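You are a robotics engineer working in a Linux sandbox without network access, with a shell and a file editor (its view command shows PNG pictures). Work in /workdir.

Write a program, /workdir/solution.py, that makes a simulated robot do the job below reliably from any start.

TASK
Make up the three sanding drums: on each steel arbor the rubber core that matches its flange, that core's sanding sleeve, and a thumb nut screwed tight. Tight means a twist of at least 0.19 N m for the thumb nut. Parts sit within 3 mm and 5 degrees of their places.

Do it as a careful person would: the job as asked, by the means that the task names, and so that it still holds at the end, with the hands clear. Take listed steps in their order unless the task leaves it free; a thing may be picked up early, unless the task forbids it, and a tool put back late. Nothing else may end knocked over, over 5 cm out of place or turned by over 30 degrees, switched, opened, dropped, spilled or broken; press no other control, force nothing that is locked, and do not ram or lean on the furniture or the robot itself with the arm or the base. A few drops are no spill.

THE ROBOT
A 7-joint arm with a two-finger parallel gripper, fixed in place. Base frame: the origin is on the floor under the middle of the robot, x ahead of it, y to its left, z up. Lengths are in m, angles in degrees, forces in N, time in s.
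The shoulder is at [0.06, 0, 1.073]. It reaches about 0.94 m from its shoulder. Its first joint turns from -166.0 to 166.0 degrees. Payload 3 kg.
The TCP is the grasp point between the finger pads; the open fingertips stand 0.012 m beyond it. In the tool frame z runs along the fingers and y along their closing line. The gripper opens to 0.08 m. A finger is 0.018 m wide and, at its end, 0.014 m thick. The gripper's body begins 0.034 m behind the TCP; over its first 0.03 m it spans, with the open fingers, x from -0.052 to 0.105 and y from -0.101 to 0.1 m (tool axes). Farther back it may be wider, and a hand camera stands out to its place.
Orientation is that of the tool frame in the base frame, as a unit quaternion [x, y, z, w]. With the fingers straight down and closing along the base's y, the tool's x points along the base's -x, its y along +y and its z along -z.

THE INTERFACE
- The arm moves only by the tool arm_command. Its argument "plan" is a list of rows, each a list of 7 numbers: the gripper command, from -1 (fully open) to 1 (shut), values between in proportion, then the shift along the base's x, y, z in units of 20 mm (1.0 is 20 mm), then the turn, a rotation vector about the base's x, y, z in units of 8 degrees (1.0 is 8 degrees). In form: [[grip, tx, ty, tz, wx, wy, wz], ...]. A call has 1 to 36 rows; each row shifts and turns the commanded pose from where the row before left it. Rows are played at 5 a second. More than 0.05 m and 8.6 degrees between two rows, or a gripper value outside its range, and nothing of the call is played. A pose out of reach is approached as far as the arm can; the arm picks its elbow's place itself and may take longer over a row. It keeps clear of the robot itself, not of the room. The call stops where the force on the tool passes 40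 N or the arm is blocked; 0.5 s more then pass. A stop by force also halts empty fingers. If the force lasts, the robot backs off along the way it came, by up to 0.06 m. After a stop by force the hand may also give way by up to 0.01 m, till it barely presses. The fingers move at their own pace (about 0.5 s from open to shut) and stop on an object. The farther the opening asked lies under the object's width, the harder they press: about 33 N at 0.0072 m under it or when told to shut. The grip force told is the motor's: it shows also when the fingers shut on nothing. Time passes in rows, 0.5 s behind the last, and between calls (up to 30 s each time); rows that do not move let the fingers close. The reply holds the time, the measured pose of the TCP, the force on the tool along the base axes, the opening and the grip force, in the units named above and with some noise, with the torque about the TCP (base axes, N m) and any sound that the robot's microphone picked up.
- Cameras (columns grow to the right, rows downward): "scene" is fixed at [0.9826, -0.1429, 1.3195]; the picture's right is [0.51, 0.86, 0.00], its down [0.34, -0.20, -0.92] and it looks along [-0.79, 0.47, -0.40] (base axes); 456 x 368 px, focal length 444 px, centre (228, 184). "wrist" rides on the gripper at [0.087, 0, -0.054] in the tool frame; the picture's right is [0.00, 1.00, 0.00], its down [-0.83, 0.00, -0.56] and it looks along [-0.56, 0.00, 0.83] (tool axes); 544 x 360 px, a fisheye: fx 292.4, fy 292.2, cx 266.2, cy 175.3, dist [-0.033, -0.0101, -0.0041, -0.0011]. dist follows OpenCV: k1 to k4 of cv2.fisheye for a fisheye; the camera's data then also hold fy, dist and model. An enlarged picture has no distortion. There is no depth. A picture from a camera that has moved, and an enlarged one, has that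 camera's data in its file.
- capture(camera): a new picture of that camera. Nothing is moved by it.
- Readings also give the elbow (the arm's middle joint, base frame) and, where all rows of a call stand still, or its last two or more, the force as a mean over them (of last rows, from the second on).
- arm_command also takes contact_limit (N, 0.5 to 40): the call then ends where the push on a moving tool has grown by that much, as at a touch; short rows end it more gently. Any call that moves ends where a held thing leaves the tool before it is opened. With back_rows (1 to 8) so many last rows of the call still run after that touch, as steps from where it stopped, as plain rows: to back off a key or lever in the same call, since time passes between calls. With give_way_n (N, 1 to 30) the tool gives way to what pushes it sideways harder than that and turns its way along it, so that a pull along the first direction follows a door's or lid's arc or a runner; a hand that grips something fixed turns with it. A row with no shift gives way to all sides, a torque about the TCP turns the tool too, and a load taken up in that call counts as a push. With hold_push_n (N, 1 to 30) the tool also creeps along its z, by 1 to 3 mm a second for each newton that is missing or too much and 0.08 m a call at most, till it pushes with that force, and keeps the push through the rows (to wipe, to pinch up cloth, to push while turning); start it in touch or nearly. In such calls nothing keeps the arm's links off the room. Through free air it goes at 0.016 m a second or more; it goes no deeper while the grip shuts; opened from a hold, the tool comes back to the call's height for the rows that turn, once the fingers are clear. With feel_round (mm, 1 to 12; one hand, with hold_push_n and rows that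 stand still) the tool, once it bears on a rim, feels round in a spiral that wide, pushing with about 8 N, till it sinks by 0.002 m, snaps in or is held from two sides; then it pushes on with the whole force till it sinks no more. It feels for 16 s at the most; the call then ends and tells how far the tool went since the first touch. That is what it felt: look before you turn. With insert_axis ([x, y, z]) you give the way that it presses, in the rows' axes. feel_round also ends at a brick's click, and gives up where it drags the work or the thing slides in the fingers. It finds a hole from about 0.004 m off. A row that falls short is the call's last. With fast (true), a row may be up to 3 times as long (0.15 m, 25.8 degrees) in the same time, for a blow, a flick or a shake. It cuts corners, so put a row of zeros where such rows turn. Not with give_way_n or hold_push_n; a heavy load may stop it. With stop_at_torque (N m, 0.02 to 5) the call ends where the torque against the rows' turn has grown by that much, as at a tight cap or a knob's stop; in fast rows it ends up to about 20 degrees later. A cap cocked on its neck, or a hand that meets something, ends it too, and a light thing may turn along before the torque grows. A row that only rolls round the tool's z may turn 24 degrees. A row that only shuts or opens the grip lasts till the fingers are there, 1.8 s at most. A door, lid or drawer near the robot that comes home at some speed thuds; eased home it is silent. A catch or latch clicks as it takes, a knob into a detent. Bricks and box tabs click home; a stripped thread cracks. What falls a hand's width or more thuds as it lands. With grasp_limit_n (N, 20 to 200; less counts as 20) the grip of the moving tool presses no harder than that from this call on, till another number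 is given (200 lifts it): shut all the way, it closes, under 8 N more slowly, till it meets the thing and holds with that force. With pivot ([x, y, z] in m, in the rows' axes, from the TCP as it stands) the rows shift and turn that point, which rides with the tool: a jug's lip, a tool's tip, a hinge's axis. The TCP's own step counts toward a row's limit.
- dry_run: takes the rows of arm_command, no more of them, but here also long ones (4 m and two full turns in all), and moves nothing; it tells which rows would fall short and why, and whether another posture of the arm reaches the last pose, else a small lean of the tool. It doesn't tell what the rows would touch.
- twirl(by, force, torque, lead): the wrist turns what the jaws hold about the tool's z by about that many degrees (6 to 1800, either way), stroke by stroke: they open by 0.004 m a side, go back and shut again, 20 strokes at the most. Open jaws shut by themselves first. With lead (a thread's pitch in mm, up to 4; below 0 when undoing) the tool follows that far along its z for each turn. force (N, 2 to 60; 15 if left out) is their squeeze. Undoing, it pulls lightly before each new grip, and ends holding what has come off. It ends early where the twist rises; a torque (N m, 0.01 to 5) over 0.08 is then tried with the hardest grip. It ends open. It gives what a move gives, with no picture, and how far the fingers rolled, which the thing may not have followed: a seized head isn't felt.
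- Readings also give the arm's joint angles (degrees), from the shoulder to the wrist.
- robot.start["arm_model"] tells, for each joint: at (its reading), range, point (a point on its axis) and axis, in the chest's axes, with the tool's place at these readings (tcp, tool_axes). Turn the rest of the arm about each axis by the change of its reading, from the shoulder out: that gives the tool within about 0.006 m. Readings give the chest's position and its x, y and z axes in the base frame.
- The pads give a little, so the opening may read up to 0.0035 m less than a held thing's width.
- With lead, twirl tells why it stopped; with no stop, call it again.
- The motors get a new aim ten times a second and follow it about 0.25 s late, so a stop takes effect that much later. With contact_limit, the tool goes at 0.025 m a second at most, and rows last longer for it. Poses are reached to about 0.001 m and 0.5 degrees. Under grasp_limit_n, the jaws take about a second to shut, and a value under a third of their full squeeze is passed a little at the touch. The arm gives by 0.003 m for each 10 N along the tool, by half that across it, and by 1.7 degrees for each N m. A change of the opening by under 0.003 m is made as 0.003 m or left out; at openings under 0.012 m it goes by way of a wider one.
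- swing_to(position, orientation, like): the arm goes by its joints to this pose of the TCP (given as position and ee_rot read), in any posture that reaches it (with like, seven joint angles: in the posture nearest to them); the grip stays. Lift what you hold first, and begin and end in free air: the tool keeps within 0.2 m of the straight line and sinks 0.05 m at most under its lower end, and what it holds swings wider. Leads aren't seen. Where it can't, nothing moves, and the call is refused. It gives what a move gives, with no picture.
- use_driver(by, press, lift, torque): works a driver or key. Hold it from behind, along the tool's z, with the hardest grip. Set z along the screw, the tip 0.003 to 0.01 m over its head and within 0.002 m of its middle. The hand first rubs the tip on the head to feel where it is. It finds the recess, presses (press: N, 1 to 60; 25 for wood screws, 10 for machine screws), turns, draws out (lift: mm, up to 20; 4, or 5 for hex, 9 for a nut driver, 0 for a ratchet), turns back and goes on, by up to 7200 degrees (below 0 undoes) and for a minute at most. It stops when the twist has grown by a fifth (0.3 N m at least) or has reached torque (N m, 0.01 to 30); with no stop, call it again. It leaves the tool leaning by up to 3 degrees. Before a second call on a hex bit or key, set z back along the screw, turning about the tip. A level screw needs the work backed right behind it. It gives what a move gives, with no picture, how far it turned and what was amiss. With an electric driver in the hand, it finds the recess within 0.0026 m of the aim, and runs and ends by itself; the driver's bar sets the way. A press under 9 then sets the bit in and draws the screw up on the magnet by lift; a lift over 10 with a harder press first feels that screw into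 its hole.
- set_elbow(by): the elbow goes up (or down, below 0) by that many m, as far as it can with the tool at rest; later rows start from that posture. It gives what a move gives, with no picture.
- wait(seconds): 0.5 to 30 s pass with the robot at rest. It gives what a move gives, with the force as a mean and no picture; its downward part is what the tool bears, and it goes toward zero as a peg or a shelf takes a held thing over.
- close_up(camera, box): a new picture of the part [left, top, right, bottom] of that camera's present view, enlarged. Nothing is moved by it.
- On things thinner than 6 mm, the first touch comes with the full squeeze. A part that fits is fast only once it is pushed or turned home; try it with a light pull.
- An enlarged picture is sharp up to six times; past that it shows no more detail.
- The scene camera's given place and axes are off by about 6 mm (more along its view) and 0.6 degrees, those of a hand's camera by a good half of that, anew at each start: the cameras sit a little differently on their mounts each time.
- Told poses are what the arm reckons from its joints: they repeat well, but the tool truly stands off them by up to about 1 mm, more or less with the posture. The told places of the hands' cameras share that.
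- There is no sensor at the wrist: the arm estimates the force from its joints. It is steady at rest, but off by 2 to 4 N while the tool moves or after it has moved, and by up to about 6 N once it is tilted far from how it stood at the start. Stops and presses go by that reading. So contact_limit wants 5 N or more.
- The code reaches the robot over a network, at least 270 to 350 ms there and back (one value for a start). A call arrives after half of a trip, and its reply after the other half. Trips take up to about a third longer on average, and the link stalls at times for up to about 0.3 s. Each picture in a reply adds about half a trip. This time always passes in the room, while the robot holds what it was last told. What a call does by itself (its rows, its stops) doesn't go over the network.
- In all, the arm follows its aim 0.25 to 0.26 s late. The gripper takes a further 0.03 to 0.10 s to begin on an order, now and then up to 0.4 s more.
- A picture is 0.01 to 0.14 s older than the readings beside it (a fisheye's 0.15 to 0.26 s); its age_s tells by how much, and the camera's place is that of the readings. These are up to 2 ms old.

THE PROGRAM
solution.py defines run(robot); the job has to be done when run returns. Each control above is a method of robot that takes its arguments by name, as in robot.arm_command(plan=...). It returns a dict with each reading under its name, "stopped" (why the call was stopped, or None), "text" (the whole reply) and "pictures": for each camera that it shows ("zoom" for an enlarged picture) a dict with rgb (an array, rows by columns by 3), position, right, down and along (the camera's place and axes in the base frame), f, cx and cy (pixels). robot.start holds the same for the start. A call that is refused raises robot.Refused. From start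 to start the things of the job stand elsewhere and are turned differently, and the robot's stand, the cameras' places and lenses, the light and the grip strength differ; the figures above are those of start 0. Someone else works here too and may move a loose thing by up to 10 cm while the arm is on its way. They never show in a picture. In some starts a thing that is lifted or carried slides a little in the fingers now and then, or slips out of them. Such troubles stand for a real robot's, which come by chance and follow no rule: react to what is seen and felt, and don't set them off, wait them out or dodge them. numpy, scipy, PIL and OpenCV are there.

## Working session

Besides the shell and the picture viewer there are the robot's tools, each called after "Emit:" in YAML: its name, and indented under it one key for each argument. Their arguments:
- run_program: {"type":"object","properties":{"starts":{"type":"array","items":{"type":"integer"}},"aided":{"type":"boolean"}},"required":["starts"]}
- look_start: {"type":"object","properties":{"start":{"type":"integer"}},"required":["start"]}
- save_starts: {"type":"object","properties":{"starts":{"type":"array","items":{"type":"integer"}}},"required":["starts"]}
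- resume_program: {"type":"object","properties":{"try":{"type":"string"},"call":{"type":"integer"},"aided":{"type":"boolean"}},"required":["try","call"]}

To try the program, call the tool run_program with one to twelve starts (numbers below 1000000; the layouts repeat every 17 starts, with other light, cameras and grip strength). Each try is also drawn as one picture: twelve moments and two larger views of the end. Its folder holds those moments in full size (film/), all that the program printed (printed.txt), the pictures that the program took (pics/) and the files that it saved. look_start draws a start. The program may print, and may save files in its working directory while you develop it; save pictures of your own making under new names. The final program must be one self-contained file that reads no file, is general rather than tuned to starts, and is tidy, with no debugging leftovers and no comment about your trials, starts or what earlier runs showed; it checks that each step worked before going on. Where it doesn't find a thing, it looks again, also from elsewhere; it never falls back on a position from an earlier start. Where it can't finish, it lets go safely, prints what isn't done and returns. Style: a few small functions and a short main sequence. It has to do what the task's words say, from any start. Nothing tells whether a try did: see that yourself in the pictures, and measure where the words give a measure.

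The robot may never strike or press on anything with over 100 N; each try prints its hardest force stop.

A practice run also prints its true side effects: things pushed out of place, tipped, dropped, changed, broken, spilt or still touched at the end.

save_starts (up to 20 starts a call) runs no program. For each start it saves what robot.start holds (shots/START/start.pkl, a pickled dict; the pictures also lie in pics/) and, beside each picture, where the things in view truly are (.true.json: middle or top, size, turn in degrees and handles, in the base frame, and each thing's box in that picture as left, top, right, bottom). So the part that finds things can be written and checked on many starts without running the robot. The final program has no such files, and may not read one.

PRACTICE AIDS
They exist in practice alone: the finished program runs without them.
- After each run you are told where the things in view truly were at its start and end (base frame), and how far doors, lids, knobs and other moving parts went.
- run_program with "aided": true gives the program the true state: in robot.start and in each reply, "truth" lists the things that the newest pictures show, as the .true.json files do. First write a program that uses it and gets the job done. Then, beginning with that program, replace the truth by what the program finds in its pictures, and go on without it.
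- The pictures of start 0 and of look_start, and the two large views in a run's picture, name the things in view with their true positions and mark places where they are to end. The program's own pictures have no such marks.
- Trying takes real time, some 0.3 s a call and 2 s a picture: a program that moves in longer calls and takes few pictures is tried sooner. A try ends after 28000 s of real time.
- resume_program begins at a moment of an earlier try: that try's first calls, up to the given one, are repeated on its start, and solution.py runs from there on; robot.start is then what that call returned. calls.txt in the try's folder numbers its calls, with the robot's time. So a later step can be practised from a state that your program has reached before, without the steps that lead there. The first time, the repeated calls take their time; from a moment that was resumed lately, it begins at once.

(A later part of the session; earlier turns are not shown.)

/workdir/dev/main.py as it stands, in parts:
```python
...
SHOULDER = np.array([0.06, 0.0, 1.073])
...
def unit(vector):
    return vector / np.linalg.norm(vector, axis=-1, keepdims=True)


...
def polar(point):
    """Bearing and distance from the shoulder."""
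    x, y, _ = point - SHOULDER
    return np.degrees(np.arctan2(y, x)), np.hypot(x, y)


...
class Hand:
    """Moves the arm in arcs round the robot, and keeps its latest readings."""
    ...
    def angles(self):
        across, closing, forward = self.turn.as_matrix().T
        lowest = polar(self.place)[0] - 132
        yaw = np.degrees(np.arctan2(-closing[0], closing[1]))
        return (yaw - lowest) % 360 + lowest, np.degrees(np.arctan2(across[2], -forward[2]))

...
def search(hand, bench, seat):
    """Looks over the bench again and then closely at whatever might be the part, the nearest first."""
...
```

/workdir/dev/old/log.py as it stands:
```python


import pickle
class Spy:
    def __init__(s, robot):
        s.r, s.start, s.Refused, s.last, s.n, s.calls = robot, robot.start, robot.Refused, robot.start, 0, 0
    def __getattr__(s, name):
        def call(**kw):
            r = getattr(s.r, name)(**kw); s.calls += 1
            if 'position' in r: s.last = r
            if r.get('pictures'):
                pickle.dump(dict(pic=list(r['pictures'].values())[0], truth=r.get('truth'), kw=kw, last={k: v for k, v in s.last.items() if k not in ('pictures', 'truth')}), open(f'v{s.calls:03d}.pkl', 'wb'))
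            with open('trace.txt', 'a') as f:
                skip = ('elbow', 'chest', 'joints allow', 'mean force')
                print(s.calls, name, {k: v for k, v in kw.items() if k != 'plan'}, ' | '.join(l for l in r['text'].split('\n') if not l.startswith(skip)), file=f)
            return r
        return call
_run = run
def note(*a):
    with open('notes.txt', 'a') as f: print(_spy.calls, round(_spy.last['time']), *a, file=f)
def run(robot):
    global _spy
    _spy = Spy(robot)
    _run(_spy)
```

```bash
cd /workdir/runs; ls -d 021*; for s in 5; do echo == $s; cut -c1-230 021_start*$s/notes.txt | grep -v '^\S* \S* \(still\|rack\|spot \)' | tail -120; tail -5 021_start*$s/trace.txt | cut -c1-700; cat 021_start*$s/printed.txt | tail -30; done
```

```text
021_start0
021_start3
021_start4
021_start5
021_start8
021_start9
== 5
160 244    posture 0.656 <core26 [446.0 193.8 872.8] tilt 90 err [0.0 0.8 -0.2] truetilt 90>
160 244 plan -9.13 -27 0 0 <core26 [446.0 193.8 872.8] tilt 90 err [0.0 0.8 -0.2] truetilt 90>
163 254 close 0.715 <core26 [445.7 193.6 872.8] tilt 90 err [-0.3 0.6 -0.2] truetilt 90> [-0.3 -0.1 0.0]
164 259 grip 0.0378 0 [0.6 -0.3 41.9] the force on the tool changed by as much as was asked
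164 259 TROUBLE the force on the tool changed by as much as was asked
212 328 spots 0.786 [438.9 188.0 868.0] 0.997 [292.1 -100.1 868.0] 1 [292.2 -154.1 908.0] 0.734 [301.0 40.9 868.0] 0.701 [316.0 22.9 916.0]
221 348    posture 0.623 <core26 [445.8 193.7 872.7] tilt 90 err [-0.2 0.7 -0.3] truetilt 90>
221 348 plan -10.6 153 0 0 <core26 [445.8 193.7 872.7] tilt 90 err [-0.2 0.7 -0.3] truetilt 90>
224 353 close 0.732 <core26 [445.8 193.5 872.7] tilt 90 err [-0.2 0.5 -0.3] truetilt 90> [-0.0 -0.2 0.0]
225 359 grip 0.0367 0 [-0.3 0.6 42.2] the force on the tool changed by as much as was asked
225 359 TROUBLE the force on the tool changed by as much as was asked
273 425 spots 0.792 [435.9 191.0 868.0] 0.985 [292.1 -109.1 868.0] 1 [292.2 -163.1 892.0] 0.751 [298.0 43.9 868.0] 0.695 [313.0 19.9 892.0]
282 446    posture 0.624 <core26 [446.0 193.6 872.7] tilt 90 err [-0.0 0.6 -0.3] truetilt 90>
282 446 plan -15.1 -27 0 0 <core26 [446.0 193.6 872.7] tilt 90 err [-0.0 0.6 -0.3] truetilt 90>
285 456 close 0.724 <core26 [445.8 194.0 872.7] tilt 90 err [-0.2 1.0 -0.3] truetilt 90> [-0.2 0.4 0.0]
286 461 grip 0.0395 0.1 [0.2 -0.3 42.1] the force on the tool changed by as much as was asked
286 461 TROUBLE the force on the tool changed by as much as was asked
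334 530 spots 0.79 [438.9 188.0 868.0] 0.999 [292.1 -97.1 868.0] 1 [292.2 -160.1 900.0] 0.707 [301.0 40.9 868.0] 0.696 [313.0 22.9 900.0]
343 553    posture 0.623 <core26 [445.8 193.8 872.6] tilt 90 err [-0.2 0.8 -0.4] truetilt 90>
343 553 plan -16.7 153 0 0 <core26 [445.8 193.8 872.6] tilt 90 err [-0.2 0.8 -0.4] truetilt 90>
346 557 close 0.72 <core26 [446.2 193.7 872.6] tilt 90 err [0.2 0.7 -0.4] truetilt 90> [0.4 -0.0 0.0]
347 563 grip 0.0395 0 [-0.1 0.2 42.7] the force on the tool passed its limit at 40 N (the readings are from after the stop)
347 563 TROUBLE the force on the tool passed its limit at 40 N (the readings are from after the stop)
395 631 spots 0.793 [438.9 188.0 868.0] 0.967 [307.1 -88.1 868.0] 0.979 [292.1 -109.1 868.0] 1 [292.2 -163.1 900.0] 0.72 [301.0 43.9 868.0]
404 652    posture 0.63 <core26 [445.8 193.6 872.4] tilt 90 err [-0.2 0.6 -0.6] truetilt 90>
404 652 plan -21.4 -27 0 0 <core26 [445.8 193.6 872.4] tilt 90 err [-0.2 0.6 -0.6] truetilt 90>
407 662 close 0.69 <core26 [445.7 193.7 872.4] tilt 90 err [-0.3 0.7 -0.6] truetilt 90> [-0.1 0.1 0.0]
408 667 grip 0.0395 0.1 [0.4 -1.0 42.5] the force on the tool changed by as much as was asked
408 667 TROUBLE the force on the tool changed by as much as was asked
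456 736 spots 0.787 [438.9 188.0 868.0] 0.998 [292.1 -100.1 868.0] 1 [292.2 -160.1 908.0] 0.695 [301.0 40.9 868.0] 0.671 [316.0 22.9 916.0]
465 758    posture 0.615 <core26 [446.2 193.7 872.8] tilt 90 err [0.2 0.7 -0.2] truetilt 90>
465 758 plan -21 153 0 0 <core26 [446.2 193.7 872.8] tilt 90 err [0.2 0.7 -0.2] truetilt 90>
468 764 close 0.781 <core26 [446.4 193.6 872.8] tilt 90 err [0.4 0.6 -0.2] truetilt 90> [0.2 -0.1 0.0]
469 770 grip 0.0375 0.5 [0.1 -0.0 41.7] the force on the tool changed by as much as was asked
469 770 TROUBLE the force on the tool changed by as much as was asked
471 773 plan -0.0656 45 0 0 <core38 [486.6 398.0 885.0] tilt 0 err [-0.4 0.0 0.0] truetilt 0>
474 778 close 0.899 <core38 [486.5 398.1 885.0] tilt 0 err [-0.5 0.1 0.0] truetilt 0> [-0.1 0.0 0.0]
477 787 grip 0.0364 19.8 [0.3 0.0 0.5] None
481 794 hold <core38 [514.6 158.4 986.7] tilt 0 err [-0.4 0.4 -0.3] truetilt 0> [0.1 0.0 15.5] [-0.4 -0.0 -100.0]
483 800 lower 48 -0.244 [0.3 0.2 0.0] the force on the tool changed by as much as was asked
488 806 confirm 0.945 <core38 [513.7 157.6 909.9] tilt 0 err [-0.3 -0.4 0.9] truetilt 0> [-0.2 -0.5 0.9]
488 806 plan -0.204 120 0 0 <core50 [450.8 232.6 885.0] tilt 0 err [-0.2 0.6 0.0] truetilt 0>
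491 812 close 0.768 <core50 [450.9 232.4 885.0] tilt 0 err [-0.1 0.4 0.0] truetilt 0> [0.0 -0.2 0.0]
494 821 grip 0.0479 19.8 [-0.7 -0.0 0.8] None
496 825 MISHAP
497 826 TROUBLE practice drop
545 895 spots 0.923 [399.9 191.0 876.0] 0.974 [292.2 -163.1 900.0] 0.903 [292.1 -100.1 868.0] 0.52 [292.0 43.9 868.0] 0.581 [814.1 -54.8 956.0]
554 916    posture 0.694 <core50 [390.9 190.1 884.6] tilt 91 err [-0.1 0.1 0.6] truetilt 90>
554 916 plan -1.46 -81 -28 0 <core50 [390.9 190.1 884.6] tilt 91 err [-0.1 0.1 0.6] truetilt 90>
557 927 close 0.839 <core50 [390.8 190.6 884.6] tilt 91 err [-0.2 0.6 0.6] truetilt 90> [-0.1 0.4 0.0]
560 938 grip 0.0468 19.8 [0.1 0.3 -0.4] None
564 947 hold <core50 [514.0 71.6 1050.8] tilt 0 err [0.0 0.6 0.8] truetilt 1> [-7.4 -0.0 10.4] [88.8 0.0 -45.9]
566 957 lower -87 62.7 [-0.1 -0.4 1.1] the force on the tool changed by as much as was asked
571 965 confirm 0.968 <core50 [513.3 70.6 909.8] tilt 0 err [-0.7 0.6 0.8] truetilt 0> [-0.7 0.8 0.8]
571 965 plan -0.249 -21 0 0 <sleeve44 [371.9 -68.5 884.5] tilt 0 err [0.9 -0.5 0.5] truetilt 0>
574 970 close 0.883 <sleeve44 [371.1 -67.9 884.5] tilt 0 err [0.1 0.1 0.5] truetilt 0> [-0.8 0.6 0.0]
577 979 grip 0.0426 20.5 [0.4 0.4 0.4] None
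579 984 MISHAP
580 985 TROUBLE practice drop
628 1052 spots 0.587 [445.1 -7.0 884.0] 0.295 [370.0 140.0 868.0]
637 1074    posture 0.793 <sleeve44 [442.1 -6.0 881.4] tilt 90 err [0.1 -0.0 0.4] truetilt 90>
637 1074 plan -11.1 123 -15 0 <sleeve44 [442.1 -6.0 881.4] tilt 90 err [0.1 -0.0 0.4] truetilt 90>
640 1080 close 0.624 <sleeve44 [442.0 -6.1 881.4] tilt 90 err [-0.0 -0.1 0.4] truetilt 90> [-0.1 -0.1 0.0]
643 1090 grip 0.0417 19.7 [-0.3 -0.0 0.3] None
645 1094 aside -0.00444 [393.8 398.0 883.0]
648 1100 hold <sleeve44 [393.6 398.0 1012.2] tilt 90 err [-0.4 -0.0 0.2] truetilt 90> [-7.5 -0.0 9.2] [96.7 -0.0 -25.3]
650 1108 lower 48 -14.6 [0.0 -1.2 -1.5] None
698 1176 spots 0.741 [393.8 401.0 884.0] 0.294 [370.0 140.0 868.0]
707 1197    posture 0.894 <sleeve44 [393.6 397.2 881.3] tilt 90 err [-0.4 0.2 0.3] truetilt 90>
707 1197 plan -0.96 48 -28 0 <sleeve44 [393.6 397.2 881.3] tilt 90 err [-0.4 0.2 0.3] truetilt 90>
710 1204 close 0.853 <sleeve44 [393.6 396.7 881.3] tilt 90 err [-0.4 -0.3 0.3] truetilt 90> [-0.0 -0.5 0.0]
713 1215 grip 0.0417 20.4 [0.6 0.4 -0.3] None
717 1224 hold <sleeve44 [514.0 158.3 1049.9] tilt 0 err [0.0 0.3 -0.1] truetilt 1> [-6.9 0.0 10.3] [88.3 0.0 -47.0]
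719 1232 lower 147 62 [0.2 -0.1 0.0] None
724 1241 confirm 0.762 <sleeve44 [513.8 158.0 908.3] tilt 0 err [-0.2 -0.0 0.3] truetilt 0> [-0.2 -0.1 -0.2]
724 1241 plan -0.195 -15 0 0 <sleeve56 [447.8 -63.9 884.5] tilt 0 err [-4.2 8.1 0.5] truetilt 0>
727 1249 close 0.85 <sleeve56 [451.6 -72.1 884.5] tilt 0 err [-0.4 -0.1 0.5] truetilt 0> [3.8 -8.3 0.0]
731 1260 grip 0.0535 19.4 [0.6 -0.2 0.5] None
735 1267 hold <sleeve56 [514.2 70.7 986.0] tilt 0 err [0.2 -0.3 0.0] truetilt 0> [0.7 -0.0 15.5] [-0.2 0.0 -100.0]
736 1270 lower 48 -0.0884 [0.4 0.0 47.4] the force on the tool changed by as much as was asked
737 1274 feel [-0.0 0.0 31.4] it sank and bears again, or is held from two sides ['stops so far: 1, the hardest at 40 N', 'it sank and bears again, or is held from two sides
738 1276 on [0.5 0.1 26.2] the force on the tool changed by as much as was asked
743 1282 confirm 0.75 <sleeve56 [514.1 69.8 908.3] tilt 0 err [0.1 -0.2 0.3] truetilt 0> [0.1 0.1 -0.2]
743 1282 plan -0.153 48 0 0 <nut25 [513.6 -26.9 868.0] tilt 0 err [0.6 0.1 0.0] truetilt 0>
746 1285 close 0.828 <nut25 [513.0 -27.2 868.0] tilt 0 err [0.0 -0.2 0.0] truetilt 0> [-0.6 -0.3 0.0]
749 1295 grip 0.0241 35 [-0.0 -0.5 -0.2] None
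751 1300 MISHAP
752 1301 TROUBLE practice drop
800 1368 spots 0.563 [439.0 71.0 868.0] 0.667 [649.2 -303.9 868.0] 0.6 [700.2 -300.8 876.0] 0.286 [640.1 -66.9 868.0] 0.229 [619.1 -93.9 868.0]
809 1390    posture 0.759 <nut25 [436.7 71.5 871.9] tilt 178 err [-0.3 0.5 3.9] truetilt 0>
809 1390 plan -7.27 -12 -31 0 <nut25 [436.7 71.5 871.9] tilt 180 err [-0.3 0.5 3.9] truetilt 0>
812 1405 close 0.439 <nut25 [434.0 70.8 871.9] tilt 180 err [-3.0 -0.2 3.9] truetilt 0> [-2.7 -0.7 0.0]
817 1421 grip 0.023 35 [-0.3 0.5 2.0] None
819 1426 aside -0.103 [423.8 338.0 874.4]
822 1430 hold <nut25 [362.8 88.2 1009.5] tilt 174 err [-4.2 -0.8 3.5] truetilt 5> [3.3 -0.0 13.1] [51.4 -0.0 85.8]
828 1449 lower 21 50 [-35.7 -172.4 51.0] None
876 1500 spots 0.704 [373.0 146.0 868.0] 0.554 [673.1 -78.8 868.0] 0.507 [649.1 -66.9 876.0] 0.471 [622.1 -51.9 884.0] 0.417 [598.1 -36.9 892.0]
885 1512    posture 0.75 <nut25 [370.4 146.0 869.1] tilt 173 err [-0.6 -0.0 1.1] truetilt 180>
885 1512 plan -82.9 108 50 0 <nut25 [370.4 146.0 869.1] tilt 180 err [-0.6 -0.0 1.1] truetilt 180>
888 1529 close 0.547 <nut25 [370.2 146.2 869.1] tilt 180 err [-0.8 0.2 1.1] truetilt 180> [-0.2 0.2 0.0]
892 1536 grip 0 27.4 [29.6 22.4 71.0] None
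892 1536 TROUBLE the fingers did not close on the nut
940 1586 spots 0.507 [373.0 152.0 868.0] 0.344 [615.9 326.1 884.0] 0.367 [636.8 341.1 876.0] 0.316 [597.9 311.1 892.0] 0.392 [657.8 359.1 868.0]
949 1598    posture 0.508 <nut25 [371.3 147.2 867.1] tilt 153 err [0.3 1.2 -0.9] truetilt 180>
949 1598 plan -134 42 30 -0.0215 <nut25 [371.3 147.2 867.1] tilt 153 err [0.3 1.2 -0.9] truetilt 180>
952 1603 close 0.525 <nut25 [371.3 147.3 867.1] tilt 153 err [0.3 1.3 -0.9] truetilt 180> [-0.0 0.1 0.0]
956 1609 grip 0 27.5 [45.4 1.0 80.2] None
956 1609 TROUBLE the fingers did not close on the nut
1004 1659 spots 0.342 [373.0 155.0 868.0] 0.125 [400.0 59.0 868.0] 0.122 [313.2 -208.1 884.0] 0.121 [313.2 -229.1 876.0] 0.13 [310.2 -250.1 868.0]
1013 1672    posture 0.489 <nut25 [370.2 145.2 870.4] tilt 59 err [-0.8 -0.8 2.4] truetilt 180>
1013 1672 plan -180 54 20 -0.0215 <nut25 [370.2 145.2 870.4] tilt 59 err [-0.8 -0.8 2.4] truetilt 180>
1016 1677 close 0.48 <nut25 [370.3 145.6 870.4] tilt 59 err [-0.7 -0.4 2.4] truetilt 180> [0.1 0.3 0.0]
1020 1683 grip 0 27.1 [47.7 10.9 79.2] None
1020 1683 TROUBLE the fingers did not close on the nut
1068 1733 spots 0.229 [373.0 158.0 868.0] 0.141 [549.9 257.1 916.0] 0.162 [570.9 275.1 908.0] 0.185 [591.9 290.1 900.0] 0.211 [612.9 308.1 892.0]
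1077 1746    posture 0.45 <nut25 [371.9 149.7 862.4] tilt 27 err [0.9 3.7 -5.6] truetilt 180>
1077 1746 plan -154 45 20 -0.0215 <nut25 [371.9 149.7 862.4] tilt 27 err [0.9 3.7 -5.6] truetilt 180>
1080 1752 close 0.432 <nut25 [371.9 149.8 862.4] tilt 27 err [0.9 3.8 -5.6] truetilt 180> [0.1 0.1 0.0]
1084 1760 grip 0 27.3 [33.7 -0.1 68.9] None
1084 1760 TROUBLE the fingers did not close on the nut
1113 wait {'seconds': 0.5} time: 1791.3 | position: [0.3931, 0.1597, 0.9481] | ee_rot: [-0.474, 0.874, 0.018, 0.106] | contact_force: [-0.2, 1.1, -0.7] | wrist_torque: [-0.15, 0.08, 0.08] | grip_width: 0.0795 | finger_force: 0.0 | joint angles: [119.6, -10.9, -89.3, 136.1, 163.2, -32.8, -194.5] | stops so far: 1, the hardest at 40 N
1114 capture {'camera': 'wrist'} taken
1115 arm_command {} time: 1793.0 | position: [0.4021, 0.1541, 0.9533] | ee_rot: [-0.459, 0.881, 0.016, 0.116] | contact_force: [-1.3, 3.0, 0.3] | wrist_torque: [-0.24, -0.1, -0.01] | grip_width: 0.0795 | finger_force: 0.1 | joint angles: [116.8, -10.6, -87.7, 135.4, 163.3, -32.7, -193.9] | out of reach, approached as far as the arm can: row 1 (row 1: joint 5, 6 at its end (1 is at the shoulder); short by 0.021 m and 7.0 degrees) | stops so far: 1, the hardest at 40 N
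1116 wait {'seconds': 0.5} time: 1794.4 | position: [0.402, 0.1542, 0.9532] | ee_rot: [-0.459, 0.881, 0.015, 0.115] | contact_force: [-1.3, 2.9, 0.3] | wrist_torque: [-0.23, -0.09, -0.01] | grip_width: 0.0795 | finger_force: 0.1 | joint angles: [116.8, -10.6, -87.6, 135.4, 163.3, -32.7, -194.0] | stops so far: 1, the hardest at 40 N
1117 capture {'camera': 'wrist'} taken
  File "solution.py", line 932, in run
    _run(_spy)
    ~~~~^^^^^^
  File "solution.py", line 868, in run
    if todo[size][:1] == [kind] and fit(hand, bench, bench.seat(kind, size)):
                                    ~~~^^^^^^^^^^^^^^^^^^^^^^^^^^^^^^^^^^^^^
  File "solution.py", line 844, in fit
    if not (part := part or search(hand, bench, seat)):
                            ~~~~~~^^^^^^^^^^^^^^^^^^^
  File "solution.py", line 817, in search
    views = survey(hand, bench.middle, stops)
  File "solution.py", line 432, in survey
    hand.move(around_robot(bearing, distance + out, BENCH + 0.3), (bearing + yaw, lean))
    ~~~~~~~~~^^^^^^^^^^^^^^^^^^^^^^^^^^^^^^^^^^^^^^^^^^^^^^^^^^^^^^^^^^^^^^^^^^^^^^^^^^^
  File "solution.py", line 248, in move
    if stop := self.play(self.steps_to(place, angles, pace)):
               ~~~~~~~~~^^^^^^^^^^^^^^^^^^^^^^^^^^^^^^^^^^^^
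  File "solution.py", line 230, in play
    self.now = self.robot.arm_command(plan=rows[first:first + 36], **options)
               ~~~~~~~~~~~~~~~~~~~~~~^^^^^^^^^^^^^^^^^^^^^^^^^^^^^^^^^^^^^^^^
  File "solution.py", line 882, in call
    r = getattr(s.r, name)(**kw); s.calls += 1
           ~~~~~~~~~~~~^^
Refused: row 1 steps farther than a row can; nothing moved
```

```bash
cd /workdir/runs; awk '$1>=809 && $1<=840' 021_start5/trace.txt | sed 's/ | contact_force[^|]*| wrist_torque[^|]*|/ |/; s/| stops so far.*//' | cut -c1-420; echo; for d in 02[01]_* 019_* 018_*; do echo $d $(grep -c 'out of reach' $d/trace.txt); done
```

```text
809 close_up {'camera': 'wrist', 'box': [180, 42, 354, 216]} 2.77 times; it has an f, cx and cy of its own
810 arm_command {} time: 1403.9 | position: [0.3704, 0.0735, 1.0102] | ee_rot: [-0.196, 0.954, 0.046, 0.224] | grip_width: 0.0364 | finger_force: 0.1 | joint angles: [-47.0, -98.8, 62.0, 173.7, 86.7, 89.8, -62.1] | out of reach, approached as far as the arm can: row 21 (row 21: joint 2, 4 at its end (1 is at the shoulder); short by 0.003 m and 3.0 degrees) 
811 wait {'seconds': 0.5} time: 1405.3 | position: [0.3704, 0.0737, 1.0102] | ee_rot: [-0.197, 0.954, 0.046, 0.223] | grip_width: 0.0364 | finger_force: 0.1 | joint angles: [-47.1, -98.7, 61.9, 173.7, 86.6, 89.8, -62.4] 
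812 close_up {'camera': 'wrist', 'box': [163, 41, 296, 174]} 3.56 times; it has an f, cx and cy of its own
813 arm_command {} time: 1407.1 | position: [0.3712, 0.0744, 1.01] | ee_rot: [-0.189, 0.955, 0.044, 0.223] | grip_width: 0.0364 | finger_force: 0.1 | joint angles: [-46.8, -98.9, 62.3, 173.6, 86.7, 89.5, -61.1] | out of reach, approached as far as the arm can: row 1 (row 1: joint 2, 4 at its end (1 is at the shoulder); short by 0.004 m and 5.0 degrees) 
814 arm_command {'contact_limit': 8} time: 1408.8 | position: [0.3791, 0.0737, 0.998] | ee_rot: [-0.165, 0.959, 0.04, 0.228] | grip_width: 0.0364 | finger_force: 0.1 | joint angles: [-46.2, -98.4, 66.7, 173.8, 90.7, 87.0, -58.4] | out of reach, approached as far as the arm can: row 4 (row 4: joint 2, 4 at its end (1 is at the shoulder); short by 0.005 m and 1.0 degrees) 
815 arm_command {'contact_limit': 8} time: 1417.0 | position: [0.4217, 0.0718, 0.9031] | ee_rot: [-0.023, 0.966, 0.005, 0.259] | grip_width: 0.0364 | finger_force: 0.0 | joint angles: [-47.9, -77.1, 92.4, 168.6, 112.3, 54.9, -48.4] 
816 arm_command {'contact_limit': 8} time: 1419.2 | position: [0.4303, 0.0713, 0.8848] | ee_rot: [0.008, 0.964, -0.001, 0.267] | grip_width: 0.0364 | finger_force: 0.0 | joint angles: [-50.7, -76.8, 97.7, 166.3, 117.0, 51.8, -46.2] 
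817 arm_command {'grasp_limit_n': 200} time: 1420.9 | position: [0.4301, 0.0714, 0.8849] | ee_rot: [0.007, 0.964, 0.0, 0.267] | grip_width: 0.023 | finger_force: 35.0 | joint angles: [-50.7, -76.7, 97.6, 166.3, 116.9, 51.9, -46.3] 
818 arm_command {} time: 1425.2 | position: [0.3461, 0.072, 1.0232] | ee_rot: [0.006, 0.964, -0.003, 0.265] | grip_width: 0.023 | finger_force: 35.1 | joint angles: [33.4, -31.0, 0.9, 157.7, 146.8, -31.9, -119.7] 
819 arm_command {} time: 1426.3 | position: [0.3464, 0.0723, 1.0235] | ee_rot: [0.006, 0.964, -0.003, 0.266] | grip_width: 0.023 | finger_force: 34.7 | joint angles: [33.4, -31.1, 1.0, 157.7, 146.7, -31.8, -119.6] 
820 arm_command {} time: 1428.2 | position: [0.3604, 0.0879, 1.023] | ee_rot: [-0.037, 0.976, 0.01, 0.214] | grip_width: 0.023 | finger_force: 34.8 | joint angles: [26.5, -24.2, -0.4, 149.3, 163.4, -32.8, -146.1] | out of reach, approached as far as the arm can: row 2 (row 2: joint 5, 6 at its end (1 is at the shoulder); short by 0.017 m and 7.0 degrees) 
821 wait {'seconds': 0.5} time: 1429.5 | position: [0.3603, 0.088, 1.0228] | ee_rot: [-0.036, 0.976, 0.009, 0.214] | grip_width: 0.023 | finger_force: 34.8 | joint angles: [26.5, -24.1, -0.5, 149.2, 163.5, -32.8, -146.1] 
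822 close_up {'camera': 'wrist', 'box': [146, 129, 387, 360]} 1.74 times; it has an f, cx and cy of its own
823 arm_command {'contact_limit': 8} time: 1431.5 | position: [0.3622, 0.0915, 1.019] | ee_rot: [-0.046, 0.978, 0.009, 0.205] | grip_width: 0.023 | finger_force: 35.2 | joint angles: [27.4, -22.6, -1.2, 148.5, 163.7, -32.9, -147.1] | out of reach, approached as far as the arm can: row 2 (row 2: joint 5, 6 at its end (1 is at the shoulder); short by 0.004 m and 2.0 degrees) 
824 arm_command {'contact_limit': 8} time: 1432.8 | position: [0.3639, 0.0955, 1.015] | ee_rot: [-0.055, 0.978, 0.004, 0.2] | grip_width: 0.023 | finger_force: 35.3 | joint angles: [27.9, -21.1, -0.9, 147.9, 163.3, -32.9, -147.0] | out of reach, approached as far as the arm can: row 2 (row 2: joint 5, 6 at its end (1 is at the shoulder); short by 0.004 m and 2.0 degrees) 
825 arm_command {'contact_limit': 8} time: 1440.9 | position: [0.3871, 0.1385, 0.9617] | ee_rot: [-0.159, 0.98, 0.022, 0.116] | grip_width: 0.023 | finger_force: 34.9 | joint angles: [84.6, -7.6, -56.0, 138.9, 164.9, -32.8, -158.5] 
826 arm_command {'contact_limit': 8} time: 1444.0 | position: [0.3909, 0.1502, 0.9477] | ee_rot: [-0.186, 0.977, 0.018, 0.103] | grip_width: 0.023 | finger_force: 34.2 | joint angles: [115.7, -6.3, -85.7, 137.0, 164.7, -32.5, -160.1] | out of reach, approached as far as the arm can: row 11 (row 11: joint 5, 6 at its end (1 is at the shoulder); short by 0.003 m and 2.0 degrees) 
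827 arm_command {'contact_limit': 8} time: 1448.1 | position: [0.3944, 0.174, 0.9335] | ee_rot: [-0.232, 0.968, -0.003, 0.097] | grip_width: 0.023 | finger_force: 34.9 | joint angles: [163.5, -6.5, -129.3, 134.1, 162.7, -32.6, -159.5] | out of reach, approached as far as the arm can: row 16 (row 16: joint 1, 5, 6 at its end (1 is at the shoulder); short by 0.003 m and 1.0 degrees) 
828 arm_command {'contact_limit': 8} time: 1449.4 | position: [0.3935, 0.1765, 0.9313] | ee_rot: [-0.237, 0.967, -0.008, 0.097] | grip_width: 0.023 | finger_force: 34.6 | joint angles: [164.6, -7.0, -129.2, 134.3, 160.8, -32.5, -157.5] | out of reach, approached as far as the arm can: row 2 (row 2: joint 1, 6 at its end (1 is at the shoulder); short by 0.003 m and 1.0 degrees) 
829 arm_command {} time: 1451.1 | position: [0.3935, 0.1764, 0.9314] | ee_rot: [-0.237, 0.967, -0.007, 0.097] | grip_width: 0.037 | finger_force: 0.1 | joint angles: [164.6, -7.0, -129.2, 134.3, 160.8, -32.5, -157.5] 
830 arm_command {} time: 1452.3 | position: [0.392, 0.1768, 0.9397] | ee_rot: [-0.236, 0.967, 0.008, 0.099] | grip_width: 0.037 | finger_force: 0.1 | joint angles: [150.2, -6.5, -116.1, 134.4, 163.8, -32.7, -161.2] | out of reach, approached as far as the arm can: row 1 (row 1: joint 5, 6 at its end (1 is at the shoulder); short by 0.007 m and 2.0 degrees) 
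831 arm_command {} time: 1454.0 | position: [0.392, 0.1767, 0.9413] | ee_rot: [-0.236, 0.967, 0.009, 0.098] | grip_width: 0.0795 | finger_force: 0.0 | joint angles: [149.7, -6.3, -115.8, 134.3, 164.3, -32.9, -161.7] | out of reach, approached as far as the arm can: row 1 (row 1: joint 5, 6 at its end (1 is at the shoulder); short by 0.032 m and 2.0 degrees) 
832 arm_command {} time: 1455.0 | position: [0.392, 0.1767, 0.9412] | ee_rot: [-0.236, 0.967, 0.009, 0.098] | grip_width: 0.0795 | finger_force: 0.2 | joint angles: [149.7, -6.3, -115.8, 134.3, 164.3, -32.9, -161.7] | out of reach, approached as far as the arm can: row 1 (row 1: joint 5, 6 at its end (1 is at the shoulder); short by 0.025 m and 8.0 degrees) 
833 wait {'seconds': 0.5} time: 1456.4 | position: [0.392, 0.1767, 0.9412] | ee_rot: [-0.236, 0.967, 0.009, 0.098] | grip_width: 0.0795 | finger_force: 0.1 | joint angles: [149.7, -6.3, -115.8, 134.3, 164.3, -32.9, -161.7] 
834 capture {'camera': 'wrist'} taken
835 arm_command {} time: 1458.1 | position: [0.3932, 0.1762, 0.9412] | ee_rot: [-0.24, 0.965, 0.01, 0.103] | grip_width: 0.0795 | finger_force: 0.0 | joint angles: [148.9, -5.9, -115.4, 134.5, 164.8, -32.3, -163.0] | out of reach, approached as far as the arm can: row 1 (row 1: joint 5, 6 at its end (1 is at the shoulder); short by 0.016 m and 7.0 degrees) 
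836 wait {'seconds': 0.5} time: 1459.6 | position: [0.3932, 0.1763, 0.9411] | ee_rot: [-0.24, 0.965, 0.01, 0.103] | grip_width: 0.0795 | finger_force: 0.1 | joint angles: [148.9, -5.9, -115.4, 134.5, 164.8, -32.3, -162.9] 
837 capture {'camera': 'wrist'} taken
838 arm_command {} time: 1461.4 | position: [0.3977, 0.1768, 0.9452] | ee_rot: [-0.271, 0.957, 0.021, 0.103] | grip_width: 0.0795 | finger_force: 0.1 | joint angles: [140.0, -7.6, -107.1, 133.8, 164.5, -32.7, -167.4] | out of reach, approached as far as the arm can: row 1 (row 1: joint 5, 6 at its end (1 is at the shoulder); short by 0.008 m and 4.0 degrees) 
839 wait {'seconds': 0.5} time: 1462.8 | position: [0.3977, 0.177, 0.9451] | ee_rot: [-0.271, 0.957, 0.021, 0.103] | grip_width: 0.0795 | finger_force: 0.0 | joint angles: [140.1, -7.6, -107.2, 133.8, 164.5, -32.6, -167.3] 
840 capture {'camera': 'wrist'} taken

020_start12 0
020_start13 4
020_start2 0
020_start7 2
021_start0 1
021_start3 8
021_start4 19
021_start5 117
021_start8 84
021_start9 78
019_start11
018_start11 0
018_start7 0grep: 019_start11/trace.txt: No such file or directory
```

```bash
cd /workdir/runs; head -30 021_start5/notes.txt | cut -c1-260; python3 - <<'E'
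import pickle
s=pickle.load(open('/workdir/shots/5/start.pkl','rb'))
import pprint; pprint.pprint(s['arm_model'])
E
```

```text
3 3 spot 0.842
24 34 rack 0.927 [513.6 235.7 884.0 514.0 158.1 884.0 514.5 69.4 884.0] [-1.0 2.3 -10.5 2.2 1.9 1.2]
48 66 rack 0.824 [513.9 235.4 884.0 514.0 158.1 884.0 514.0 69.8 884.0] [-0.6 1.4 -9.0 3.3 4.0 -2.4]
94 133 core 0.992 <core38 [486.6 398.0 885.0] tilt 0 err [-0.4 0.0 0.0] truetilt 0> 0.971 <core26 [440.1 118.8 885.0] tilt 0 err [0.1 -0.2 0.0] truetilt 0> 0.89 <core50 [450.8 232.6 885.0] tilt 0 err [-0.2 0.6 0.0] truetilt 0> 0.672 <core38 [617.8 694.3 885.0]
94 133 sleeve 0.928 <sleeve32 [383.2 127.8 884.5] tilt 0 err [0.2 -0.2 0.5] truetilt 0> 0.915 <sleeve56 [447.8 -63.9 884.5] tilt 0 err [-0.2 0.1 0.5] truetilt 0> 0.842 <sleeve44 [371.9 -68.5 884.5] tilt 0 err [0.9 -0.5 0.5] truetilt 0>
94 133 nut 0.994 <nut25 [513.6 -26.9 868.0] tilt 0 err [0.6 0.1 0.0] truetilt 0> 0.992 <nut25 [415.1 64.8 868.0] tilt 0 err [0.1 -0.2 0.0] truetilt 0> 0.986 <nut25 [657.0 351.6 868.0] tilt 0 err [-0.0 0.6 0.0] truetilt 0> 0.568 <nut25 [646.7 -306.3 868.0] tilt
94 133 still 0.993 0.987 0.991 0.988 0.964 0.944 0.925 0.973 0.934
94 133 plan -0.154 3 0 0 <core26 [440.1 118.8 885.0] tilt 0 err [0.1 -0.2 0.0] truetilt 0>
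97 141 close 0.927 <core26 [439.9 118.6 885.0] tilt 0 err [-0.1 -0.4 0.0] truetilt 0> [-0.2 -0.1 0.0]
100 151 grip 0.0249 20.5 [-0.3 0.1 -0.5] None
102 155 MISHAP
103 156 TROUBLE practice drop
151 224 still 0.989 0.988 0.989 0.964 0.973 0.907 0.952 0.917
151 224 spots 0.791 [438.9 188.0 868.0] 0.998 [292.1 -97.1 868.0] 1 [292.2 -160.1 908.0] 0.694 [301.0 40.9 868.0] 0.697 [448.1 -61.0 892.0]
160 244    posture 0.656 <core26 [446.0 193.8 872.8] tilt 90 err [0.0 0.8 -0.2] truetilt 90>
160 244 plan -9.13 -27 0 0 <core26 [446.0 193.8 872.8] tilt 90 err [0.0 0.8 -0.2] truetilt 90>
163 254 close 0.715 <core26 [445.7 193.6 872.8] tilt 90 err [-0.3 0.6 -0.2] truetilt 90> [-0.3 -0.1 0.0]
164 259 grip 0.0378 0 [0.6 -0.3 41.9] the force on the tool changed by as much as was asked
164 259 TROUBLE the force on the tool changed by as much as was asked
212 328 still 0.987 0.988 0.988 0.975 0.988 0.904 0.971 0.939
212 328 spots 0.786 [438.9 188.0 868.0] 0.997 [292.1 -100.1 868.0] 1 [292.2 -154.1 908.0] 0.734 [301.0 40.9 868.0] 0.701 [316.0 22.9 916.0]
221 348    posture 0.623 <core26 [445.8 193.7 872.7] tilt 90 err [-0.2 0.7 -0.3] truetilt 90>
221 348 plan -10.6 153 0 0 <core26 [445.8 193.7 872.7] tilt 90 err [-0.2 0.7 -0.3] truetilt 90>
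224 353 close 0.732 <core26 [445.8 193.5 872.7] tilt 90 err [-0.2 0.5 -0.3] truetilt 90> [-0.0 -0.2 0.0]
225 359 grip 0.0367 0 [-0.3 0.6 42.2] the force on the tool changed by as much as was asked
225 359 TROUBLE the force on the tool changed by as much as was asked
273 425 still 0.993 0.989 0.99 0.956 0.984 0.913 0.968 0.947
273 425 spots 0.792 [435.9 191.0 868.0] 0.985 [292.1 -109.1 868.0] 1 [292.2 -163.1 892.0] 0.751 [298.0 43.9 868.0] 0.695 [313.0 19.9 892.0]
282 446    posture 0.624 <core26 [446.0 193.6 872.7] tilt 90 err [-0.0 0.6 -0.3] truetilt 90>
282 446 plan -15.1 -27 0 0 <core26 [446.0 193.6 872.7] tilt 90 err [-0.0 0.6 -0.3] truetilt 90>
{'at': [16.49, -44.17, -0.96, 146.73, -0.67, 77.46, 15.94],
 'axis': [[0.0, 0.0, 1.0],
          [-0.2838, 0.9589, 0.0],
          [-0.6681, -0.1978, 0.7173],
          [-0.2723, 0.9622, 0.0117],
          [0.9385, 0.2682, -0.2176],
          [-0.2748, 0.9615, 0.0002],
          [-0.0005, 0.0, -1.0]],
 'point': [[0.06, 0.0, 0.0],
           [0.06, 0.0, 0.0],
           [-0.1511, -0.0625, 0.2267],
           [-0.094, -0.047, 0.2841],
           [0.2839, 0.06, 0.2811],
           [0.2839, 0.06, 0.2811],
           [0.3685, 0.0841, 0.1741]],
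 'range': [[-164.0, 164.0],
           [-99.0, 99.0],
           [-164.0, 164.0],
           [6.0, 174.0],
           [-164.0, 164.0],
           [-33.0, 179.0],
           [-209.0, 119.0]],
 'slides': [False, False, False, False, False, False, False],
 'tcp': [0.3684, 0.0841, 0.0741],
 'tool_axes': [[-1.0, 0.0, 0.0005], [0.0, 1.0, 0.0], [-0.0005, 0.0, -1.0]]}
```

```bash
cd /workdir/dev; cat > reach.py <<'E'
from data import *
import sys
for d in sorted(sum([glob.glob('/workdir/runs/%s*'%p) for p in sys.argv[1:]],[])):
    prev=False; n=0
    for l in open(d+'/trace.txt'):
        m=re.search(r'position: (\[.*?\]) \| ee_rot: (\[.*?\]).*joint angles: (\[.*?\])',l)
        if not m: continue
        bad='out of reach' in l
        if bad and n<8:
            n+=1
            p=np.array(eval(m[1])); R=Rotation.from_quat(eval(m[2])); A=R.as_matrix()
            w=p-0.207*A[:,2]; w+=0.088*unit(A[:,:2]@((SHOULDER-w)@A[:,:2]))
            h=Hand.__new__(Hand); h.now=dict(position=p,ee_rot=R.as_quat())
            print(d[-11:],l.split()[0],p,'yaw %.0f lean %.0f'%(h.angles[0]-polar(p)[0],h.angles[1]),'wrist %.3f'%np.linalg.norm(w-SHOULDER),m[3],re.search(r'\(row \d+: (.*)',l)[1].replace(' (1 is at the shoulder)','')[:70])
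E
python3 reach.py 020 021
```

```text
020_start13 139 [0.75 0.3  1.15] yaw 60 lean -1 wrist 0.719 [21.8, 51.0, 5.7, 29.8, -3.9, 98.6, -59.3] the arm is stretched; short by 0.034 m and 7.0 degrees)
020_start13 376 [0.66 0.26 0.95] yaw 203 lean 1 wrist 0.572 [81.3, 86.4, -97.7, 95.9, 86.0, 96.9, 118.8] joint 7 at its end; short by 0.0 m and 3.0 degrees)
020_start13 380 [0.66 0.26 0.95] yaw 203 lean 1 wrist 0.572 [81.3, 86.4, -97.7, 96.0, 86.0, 96.8, 118.8] joint 7 at its end; short by 0.0 m and 4.0 degrees)
020_start13 471 [0.66 0.17 0.95] yaw 201 lean -1 wrist 0.549 [77.5, 87.0, -98.6, 101.6, 84.8, 98.5, 118.8] joint 7 at its end; short by 0.0 m and 4.0 degrees)
/020_start7 254 [ 0.18 -0.61  0.95] yaw 200 lean 1 wrist 0.542 [-16.4, 91.6, -101.3, 103.2, 89.6, 100.8, 118.7] joint 7 at its end; short by 0.0 m and 4.0 degrees)
/020_start7 416 [ 0.02 -0.61  0.95] yaw 199 lean 0 wrist 0.533 [-30.5, 93.6, -102.7, 105.4, 90.3, 102.8, 118.9] joint 7 at its end; short by 0.0 m and 3.0 degrees)
/021_start0 92 [0.27 0.34 1.16] yaw -0 lean 10 wrist 0.464 [163.6, 47.4, -125.7, 124.5, 31.5, 96.9, -32.5] the arm would meet the robot's body; short by 0.009 m and 1.0 degrees)
/021_start3 1010 [0.44 0.5  1.06] yaw 37 lean 50 wrist 0.718 [56.9, 62.8, 20.0, 25.2, -45.3, 137.0, -37.4] the arm is stretched; short by 0.012 m and 0.0 degrees)
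/021_start3 1159 [0.67 0.51 1.01] yaw -7 lean 0 wrist 0.719 [44.0, 63.9, -15.1, 27.7, 13.5, 89.4, 4.0] the arm is stretched; short by 0.011 m and 3.0 degrees)
/021_start3 1162 [0.67 0.51 1.01] yaw -6 lean 0 wrist 0.719 [44.1, 63.7, -15.1, 28.0, 13.5, 89.3, 3.5] the arm is stretched; short by 0.02 m and 6.0 degrees)
/021_start3 1165 [0.67 0.51 1.01] yaw -5 lean -0 wrist 0.719 [43.7, 65.2, -14.6, 25.3, 13.2, 90.3, 2.2] the arm is stretched; short by 0.007 m and 5.0 degrees)
/021_start3 1168 [0.67 0.51 1.02] yaw -5 lean 0 wrist 0.719 [44.0, 63.1, -14.5, 27.7, 12.9, 90.1, 2.1] the arm is stretched; short by 0.023 m and 0.0 degrees)
/021_start3 1250 [0.67 0.5  1.01] yaw -6 lean -0 wrist 0.719 [49.2, 64.8, -33.0, 29.6, 29.3, 89.5, 0.3] the arm is stretched; short by 0.013 m and 4.0 degrees)
/021_start3 1253 [0.67 0.51 1.01] yaw -6 lean -0 wrist 0.719 [49.2, 64.7, -32.7, 29.6, 29.1, 89.5, -0.3] the arm is stretched; short by 0.02 m and 6.0 degrees)
/021_start3 1256 [0.67 0.51 1.01] yaw -4 lean -0 wrist 0.718 [49.9, 63.7, -32.8, 31.6, 29.0, 88.7, -2.4] the arm is stretched; short by 0.007 m and 5.0 degrees)
/021_start4 174 [0.58 0.46 0.99] yaw 65 lean 61 wrist 0.719 [56.9, 72.6, -4.2, 24.8, -47.2, 119.3, -61.9] the arm is stretched; short by 0.006 m and 0.0 degrees)
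/021_start4 244 [0.57 0.54 1.01] yaw 67 lean 31 wrist 0.718 [50.5, 63.4, 12.2, 29.1, -37.7, 104.9, -59.6] the arm is stretched; short by 0.006 m and 7.0 degrees)
/021_start4 247 [0.57 0.54 1.01] yaw 66 lean 31 wrist 0.718 [51.1, 66.1, 12.2, 24.4, -38.1, 106.8, -60.4] the arm is stretched; short by 0.005 m and 6.0 degrees)
/021_start4 250 [0.57 0.48 0.92] yaw 47 lean 40 wrist 0.719 [49.9, 71.7, 4.0, 26.7, -29.5, 112.7, -41.9] the arm is stretched; short by 0.02 m and 0.0 degrees)
/021_start4 251 [0.57 0.47 0.96] yaw 48 lean 40 wrist 0.719 [55.4, 68.5, -14.5, 28.6, -14.5, 112.9, -46.3] the arm is stretched; short by 0.037 m and 0.0 degrees)
/021_start4 306 [0.57 0.52 1.01] yaw 53 lean 27 wrist 0.719 [50.8, 64.6, 3.3, 24.9, -23.6, 109.1, -49.4] the arm is stretched; short by 0.004 m and 7.0 degrees)
/021_start4 309 [0.57 0.52 1.01] yaw 53 lean 27 wrist 0.719 [50.8, 64.6, 3.3, 25.0, -23.6, 109.1, -49.4] the arm is stretched; short by 0.003 m and 4.0 degrees)
/021_start4 313 [0.57 0.5  0.98] yaw 45 lean 30 wrist 0.719 [50.7, 67.6, -0.3, 23.8, -19.5, 111.0, -42.5] the arm is stretched; short by 0.017 m and 0.0 degrees)
/021_start5 810 [0.37 0.07 1.01] yaw 10 lean -26 wrist 0.172 [-47.0, -98.8, 62.0, 173.7, 86.7, 89.8, -62.1] joint 2, 4 at its end; short by 0.003 m and 3.0 degrees) | stops so fa
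/021_start5 813 [0.37 0.07 1.01] yaw 9 lean -26 wrist 0.173 [-46.8, -98.9, 62.3, 173.6, 86.7, 89.5, -61.1] joint 2, 4 at its end; short by 0.004 m and 5.0 degrees) | stops so fa
/021_start5 814 [0.38 0.07 1.  ] yaw 7 lean -27 wrist 0.172 [-46.2, -98.4, 66.7, 173.8, 90.7, 87.0, -58.4] joint 2, 4 at its end; short by 0.005 m and 1.0 degrees) | stops so fa
/021_start5 820 [0.36 0.09 1.02] yaw -12 lean -25 wrist 0.180 [26.5, -24.2, -0.4, 149.3, 163.4, -32.8, -146.1] joint 5, 6 at its end; short by 0.017 m and 7.0 degrees) | stops so fa
/021_start5 823 [0.36 0.09 1.02] yaw -11 lean -24 wrist 0.184 [27.4, -22.6, -1.2, 148.5, 163.7, -32.9, -147.1] joint 5, 6 at its end; short by 0.004 m and 2.0 degrees) | stops so fa
/021_start5 824 [0.36 0.1  1.01] yaw -11 lean -23 wrist 0.187 [27.9, -21.1, -0.9, 147.9, 163.3, -32.9, -147.0] joint 5, 6 at its end; short by 0.004 m and 2.0 degrees) | stops so fa
/021_start5 826 [0.39 0.15 0.95] yaw -3 lean -12 wrist 0.242 [115.7, -6.3, -85.7, 137.0, 164.7, -32.5, -160.1] joint 5, 6 at its end; short by 0.003 m and 2.0 degrees) | stops so fa
/021_start5 827 [0.39 0.17 0.93] yaw -1 lean -11 wrist 0.257 [163.5, -6.5, -129.3, 134.1, 162.7, -32.6, -159.5] joint 1, 5, 6 at its end; short by 0.003 m and 1.0 degrees) | stops so
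/021_start8 202 [0.34 0.45 1.16] yaw 165 lean 25 wrist 0.437 [163.6, 46.2, -117.5, 129.1, 47.7, 55.9, -197.2] the arm would meet the robot's body; short by 0.026 m and 3.0 degrees)
/021_start8 205 [0.34 0.45 1.16] yaw 165 lean 25 wrist 0.437 [163.6, 46.1, -117.5, 129.1, 47.7, 55.8, -197.1] the arm would meet the robot's body; short by 0.002 m and 7.0 degrees)
/021_start8 208 [0.34 0.45 1.16] yaw 165 lean 25 wrist 0.437 [163.6, 46.1, -117.5, 129.1, 47.7, 55.8, -197.1] the arm would meet the robot's body; short by 0.006 m and 7.0 degrees)
/021_start8 261 [0.32 0.23 1.01] yaw 94 lean -9 wrist 0.298 [163.6, 49.3, -128.0, 155.1, 47.8, 72.9, -134.3] the arm would meet the robot's body; short by 0.016 m and 7.0 degrees)
/021_start8 264 [0.32 0.23 1.01] yaw 94 lean -9 wrist 0.298 [163.6, 49.3, -127.9, 155.0, 47.8, 72.9, -134.2] the arm would meet the robot's body; short by 0.009 m and 4.0 degrees)
/021_start8 265 [0.31 0.23 1.  ] yaw 94 lean -9 wrist 0.292 [163.8, 49.0, -126.8, 156.0, 48.8, 71.7, -134.8] the arm would meet the robot's body; short by 0.005 m and 0.0 degrees)
/021_start8 269 [0.31 0.23 1.  ] yaw 95 lean -9 wrist 0.293 [163.6, 48.5, -126.3, 155.9, 48.8, 71.6, -135.0] the arm would meet the robot's body; short by 0.013 m and 0.0 degrees)
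/021_start8 270 [0.31 0.23 1.  ] yaw 95 lean -9 wrist 0.293 [163.6, 48.5, -126.3, 155.9, 48.8, 71.6, -135.0] the arm would meet the robot's body; short by 0.036 m and 0.0 degrees)
/021_start9 608 [0.35 0.63 1.01] yaw 58 lean 45 wrist 0.717 [64.8, 69.0, 44.2, 27.5, -72.7, 123.4, -49.6] the arm is stretched; short by 0.008 m and 5.0 degrees) | stops so far
/021_start9 611 [0.35 0.63 1.01] yaw 58 lean 45 wrist 0.717 [64.8, 69.0, 44.2, 27.5, -72.7, 123.4, -49.7] the arm is stretched; short by 0.01 m and 6.0 degrees) | stops so far:
/021_start9 615 [0.37 0.6  0.96] yaw 50 lean 50 wrist 0.717 [64.8, 72.2, 33.0, 26.3, -63.0, 126.2, -42.6] the arm is stretched; short by 0.01 m and 0.0 degrees) | stops so far:
/021_start9 672 [0.22 0.35 1.16] yaw 0 lean 10 wrist 0.448 [-47.9, -97.7, 44.3, 121.4, 57.4, 136.6, -68.5] the arm would meet the robot's body; short by 0.018 m and 3.0 degrees)
/021_start9 755 [0.21 0.35 1.16] yaw -0 lean 10 wrist 0.449 [-48.0, -98.3, 43.9, 121.1, 57.6, 137.3, -68.8] the arm would meet the robot's body; short by 0.015 m and 2.0 degrees)
/021_start9 764 [0.34 0.22 1.01] yaw 155 lean 0 wrist 0.305 [-43.2, -88.9, 65.1, 150.5, 67.7, 101.0, -208.5] the arm would meet the robot's body; short by 0.0 m and 5.0 degrees) |
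/021_start9 767 [0.31 0.16 1.01] yaw 46 lean -23 wrist 0.195 [-44.9, -98.8, 56.0, 169.0, 80.8, 112.9, -106.8] the arm would meet the robot's body; short by 0.004 m and 7.0 degrees)
/021_start9 770 [0.31 0.16 1.01] yaw 46 lean -23 wrist 0.195 [-44.9, -98.7, 56.0, 168.9, 80.8, 112.9, -106.9] the arm would meet the robot's body; short by 0.003 m and 6.0 degrees)
```

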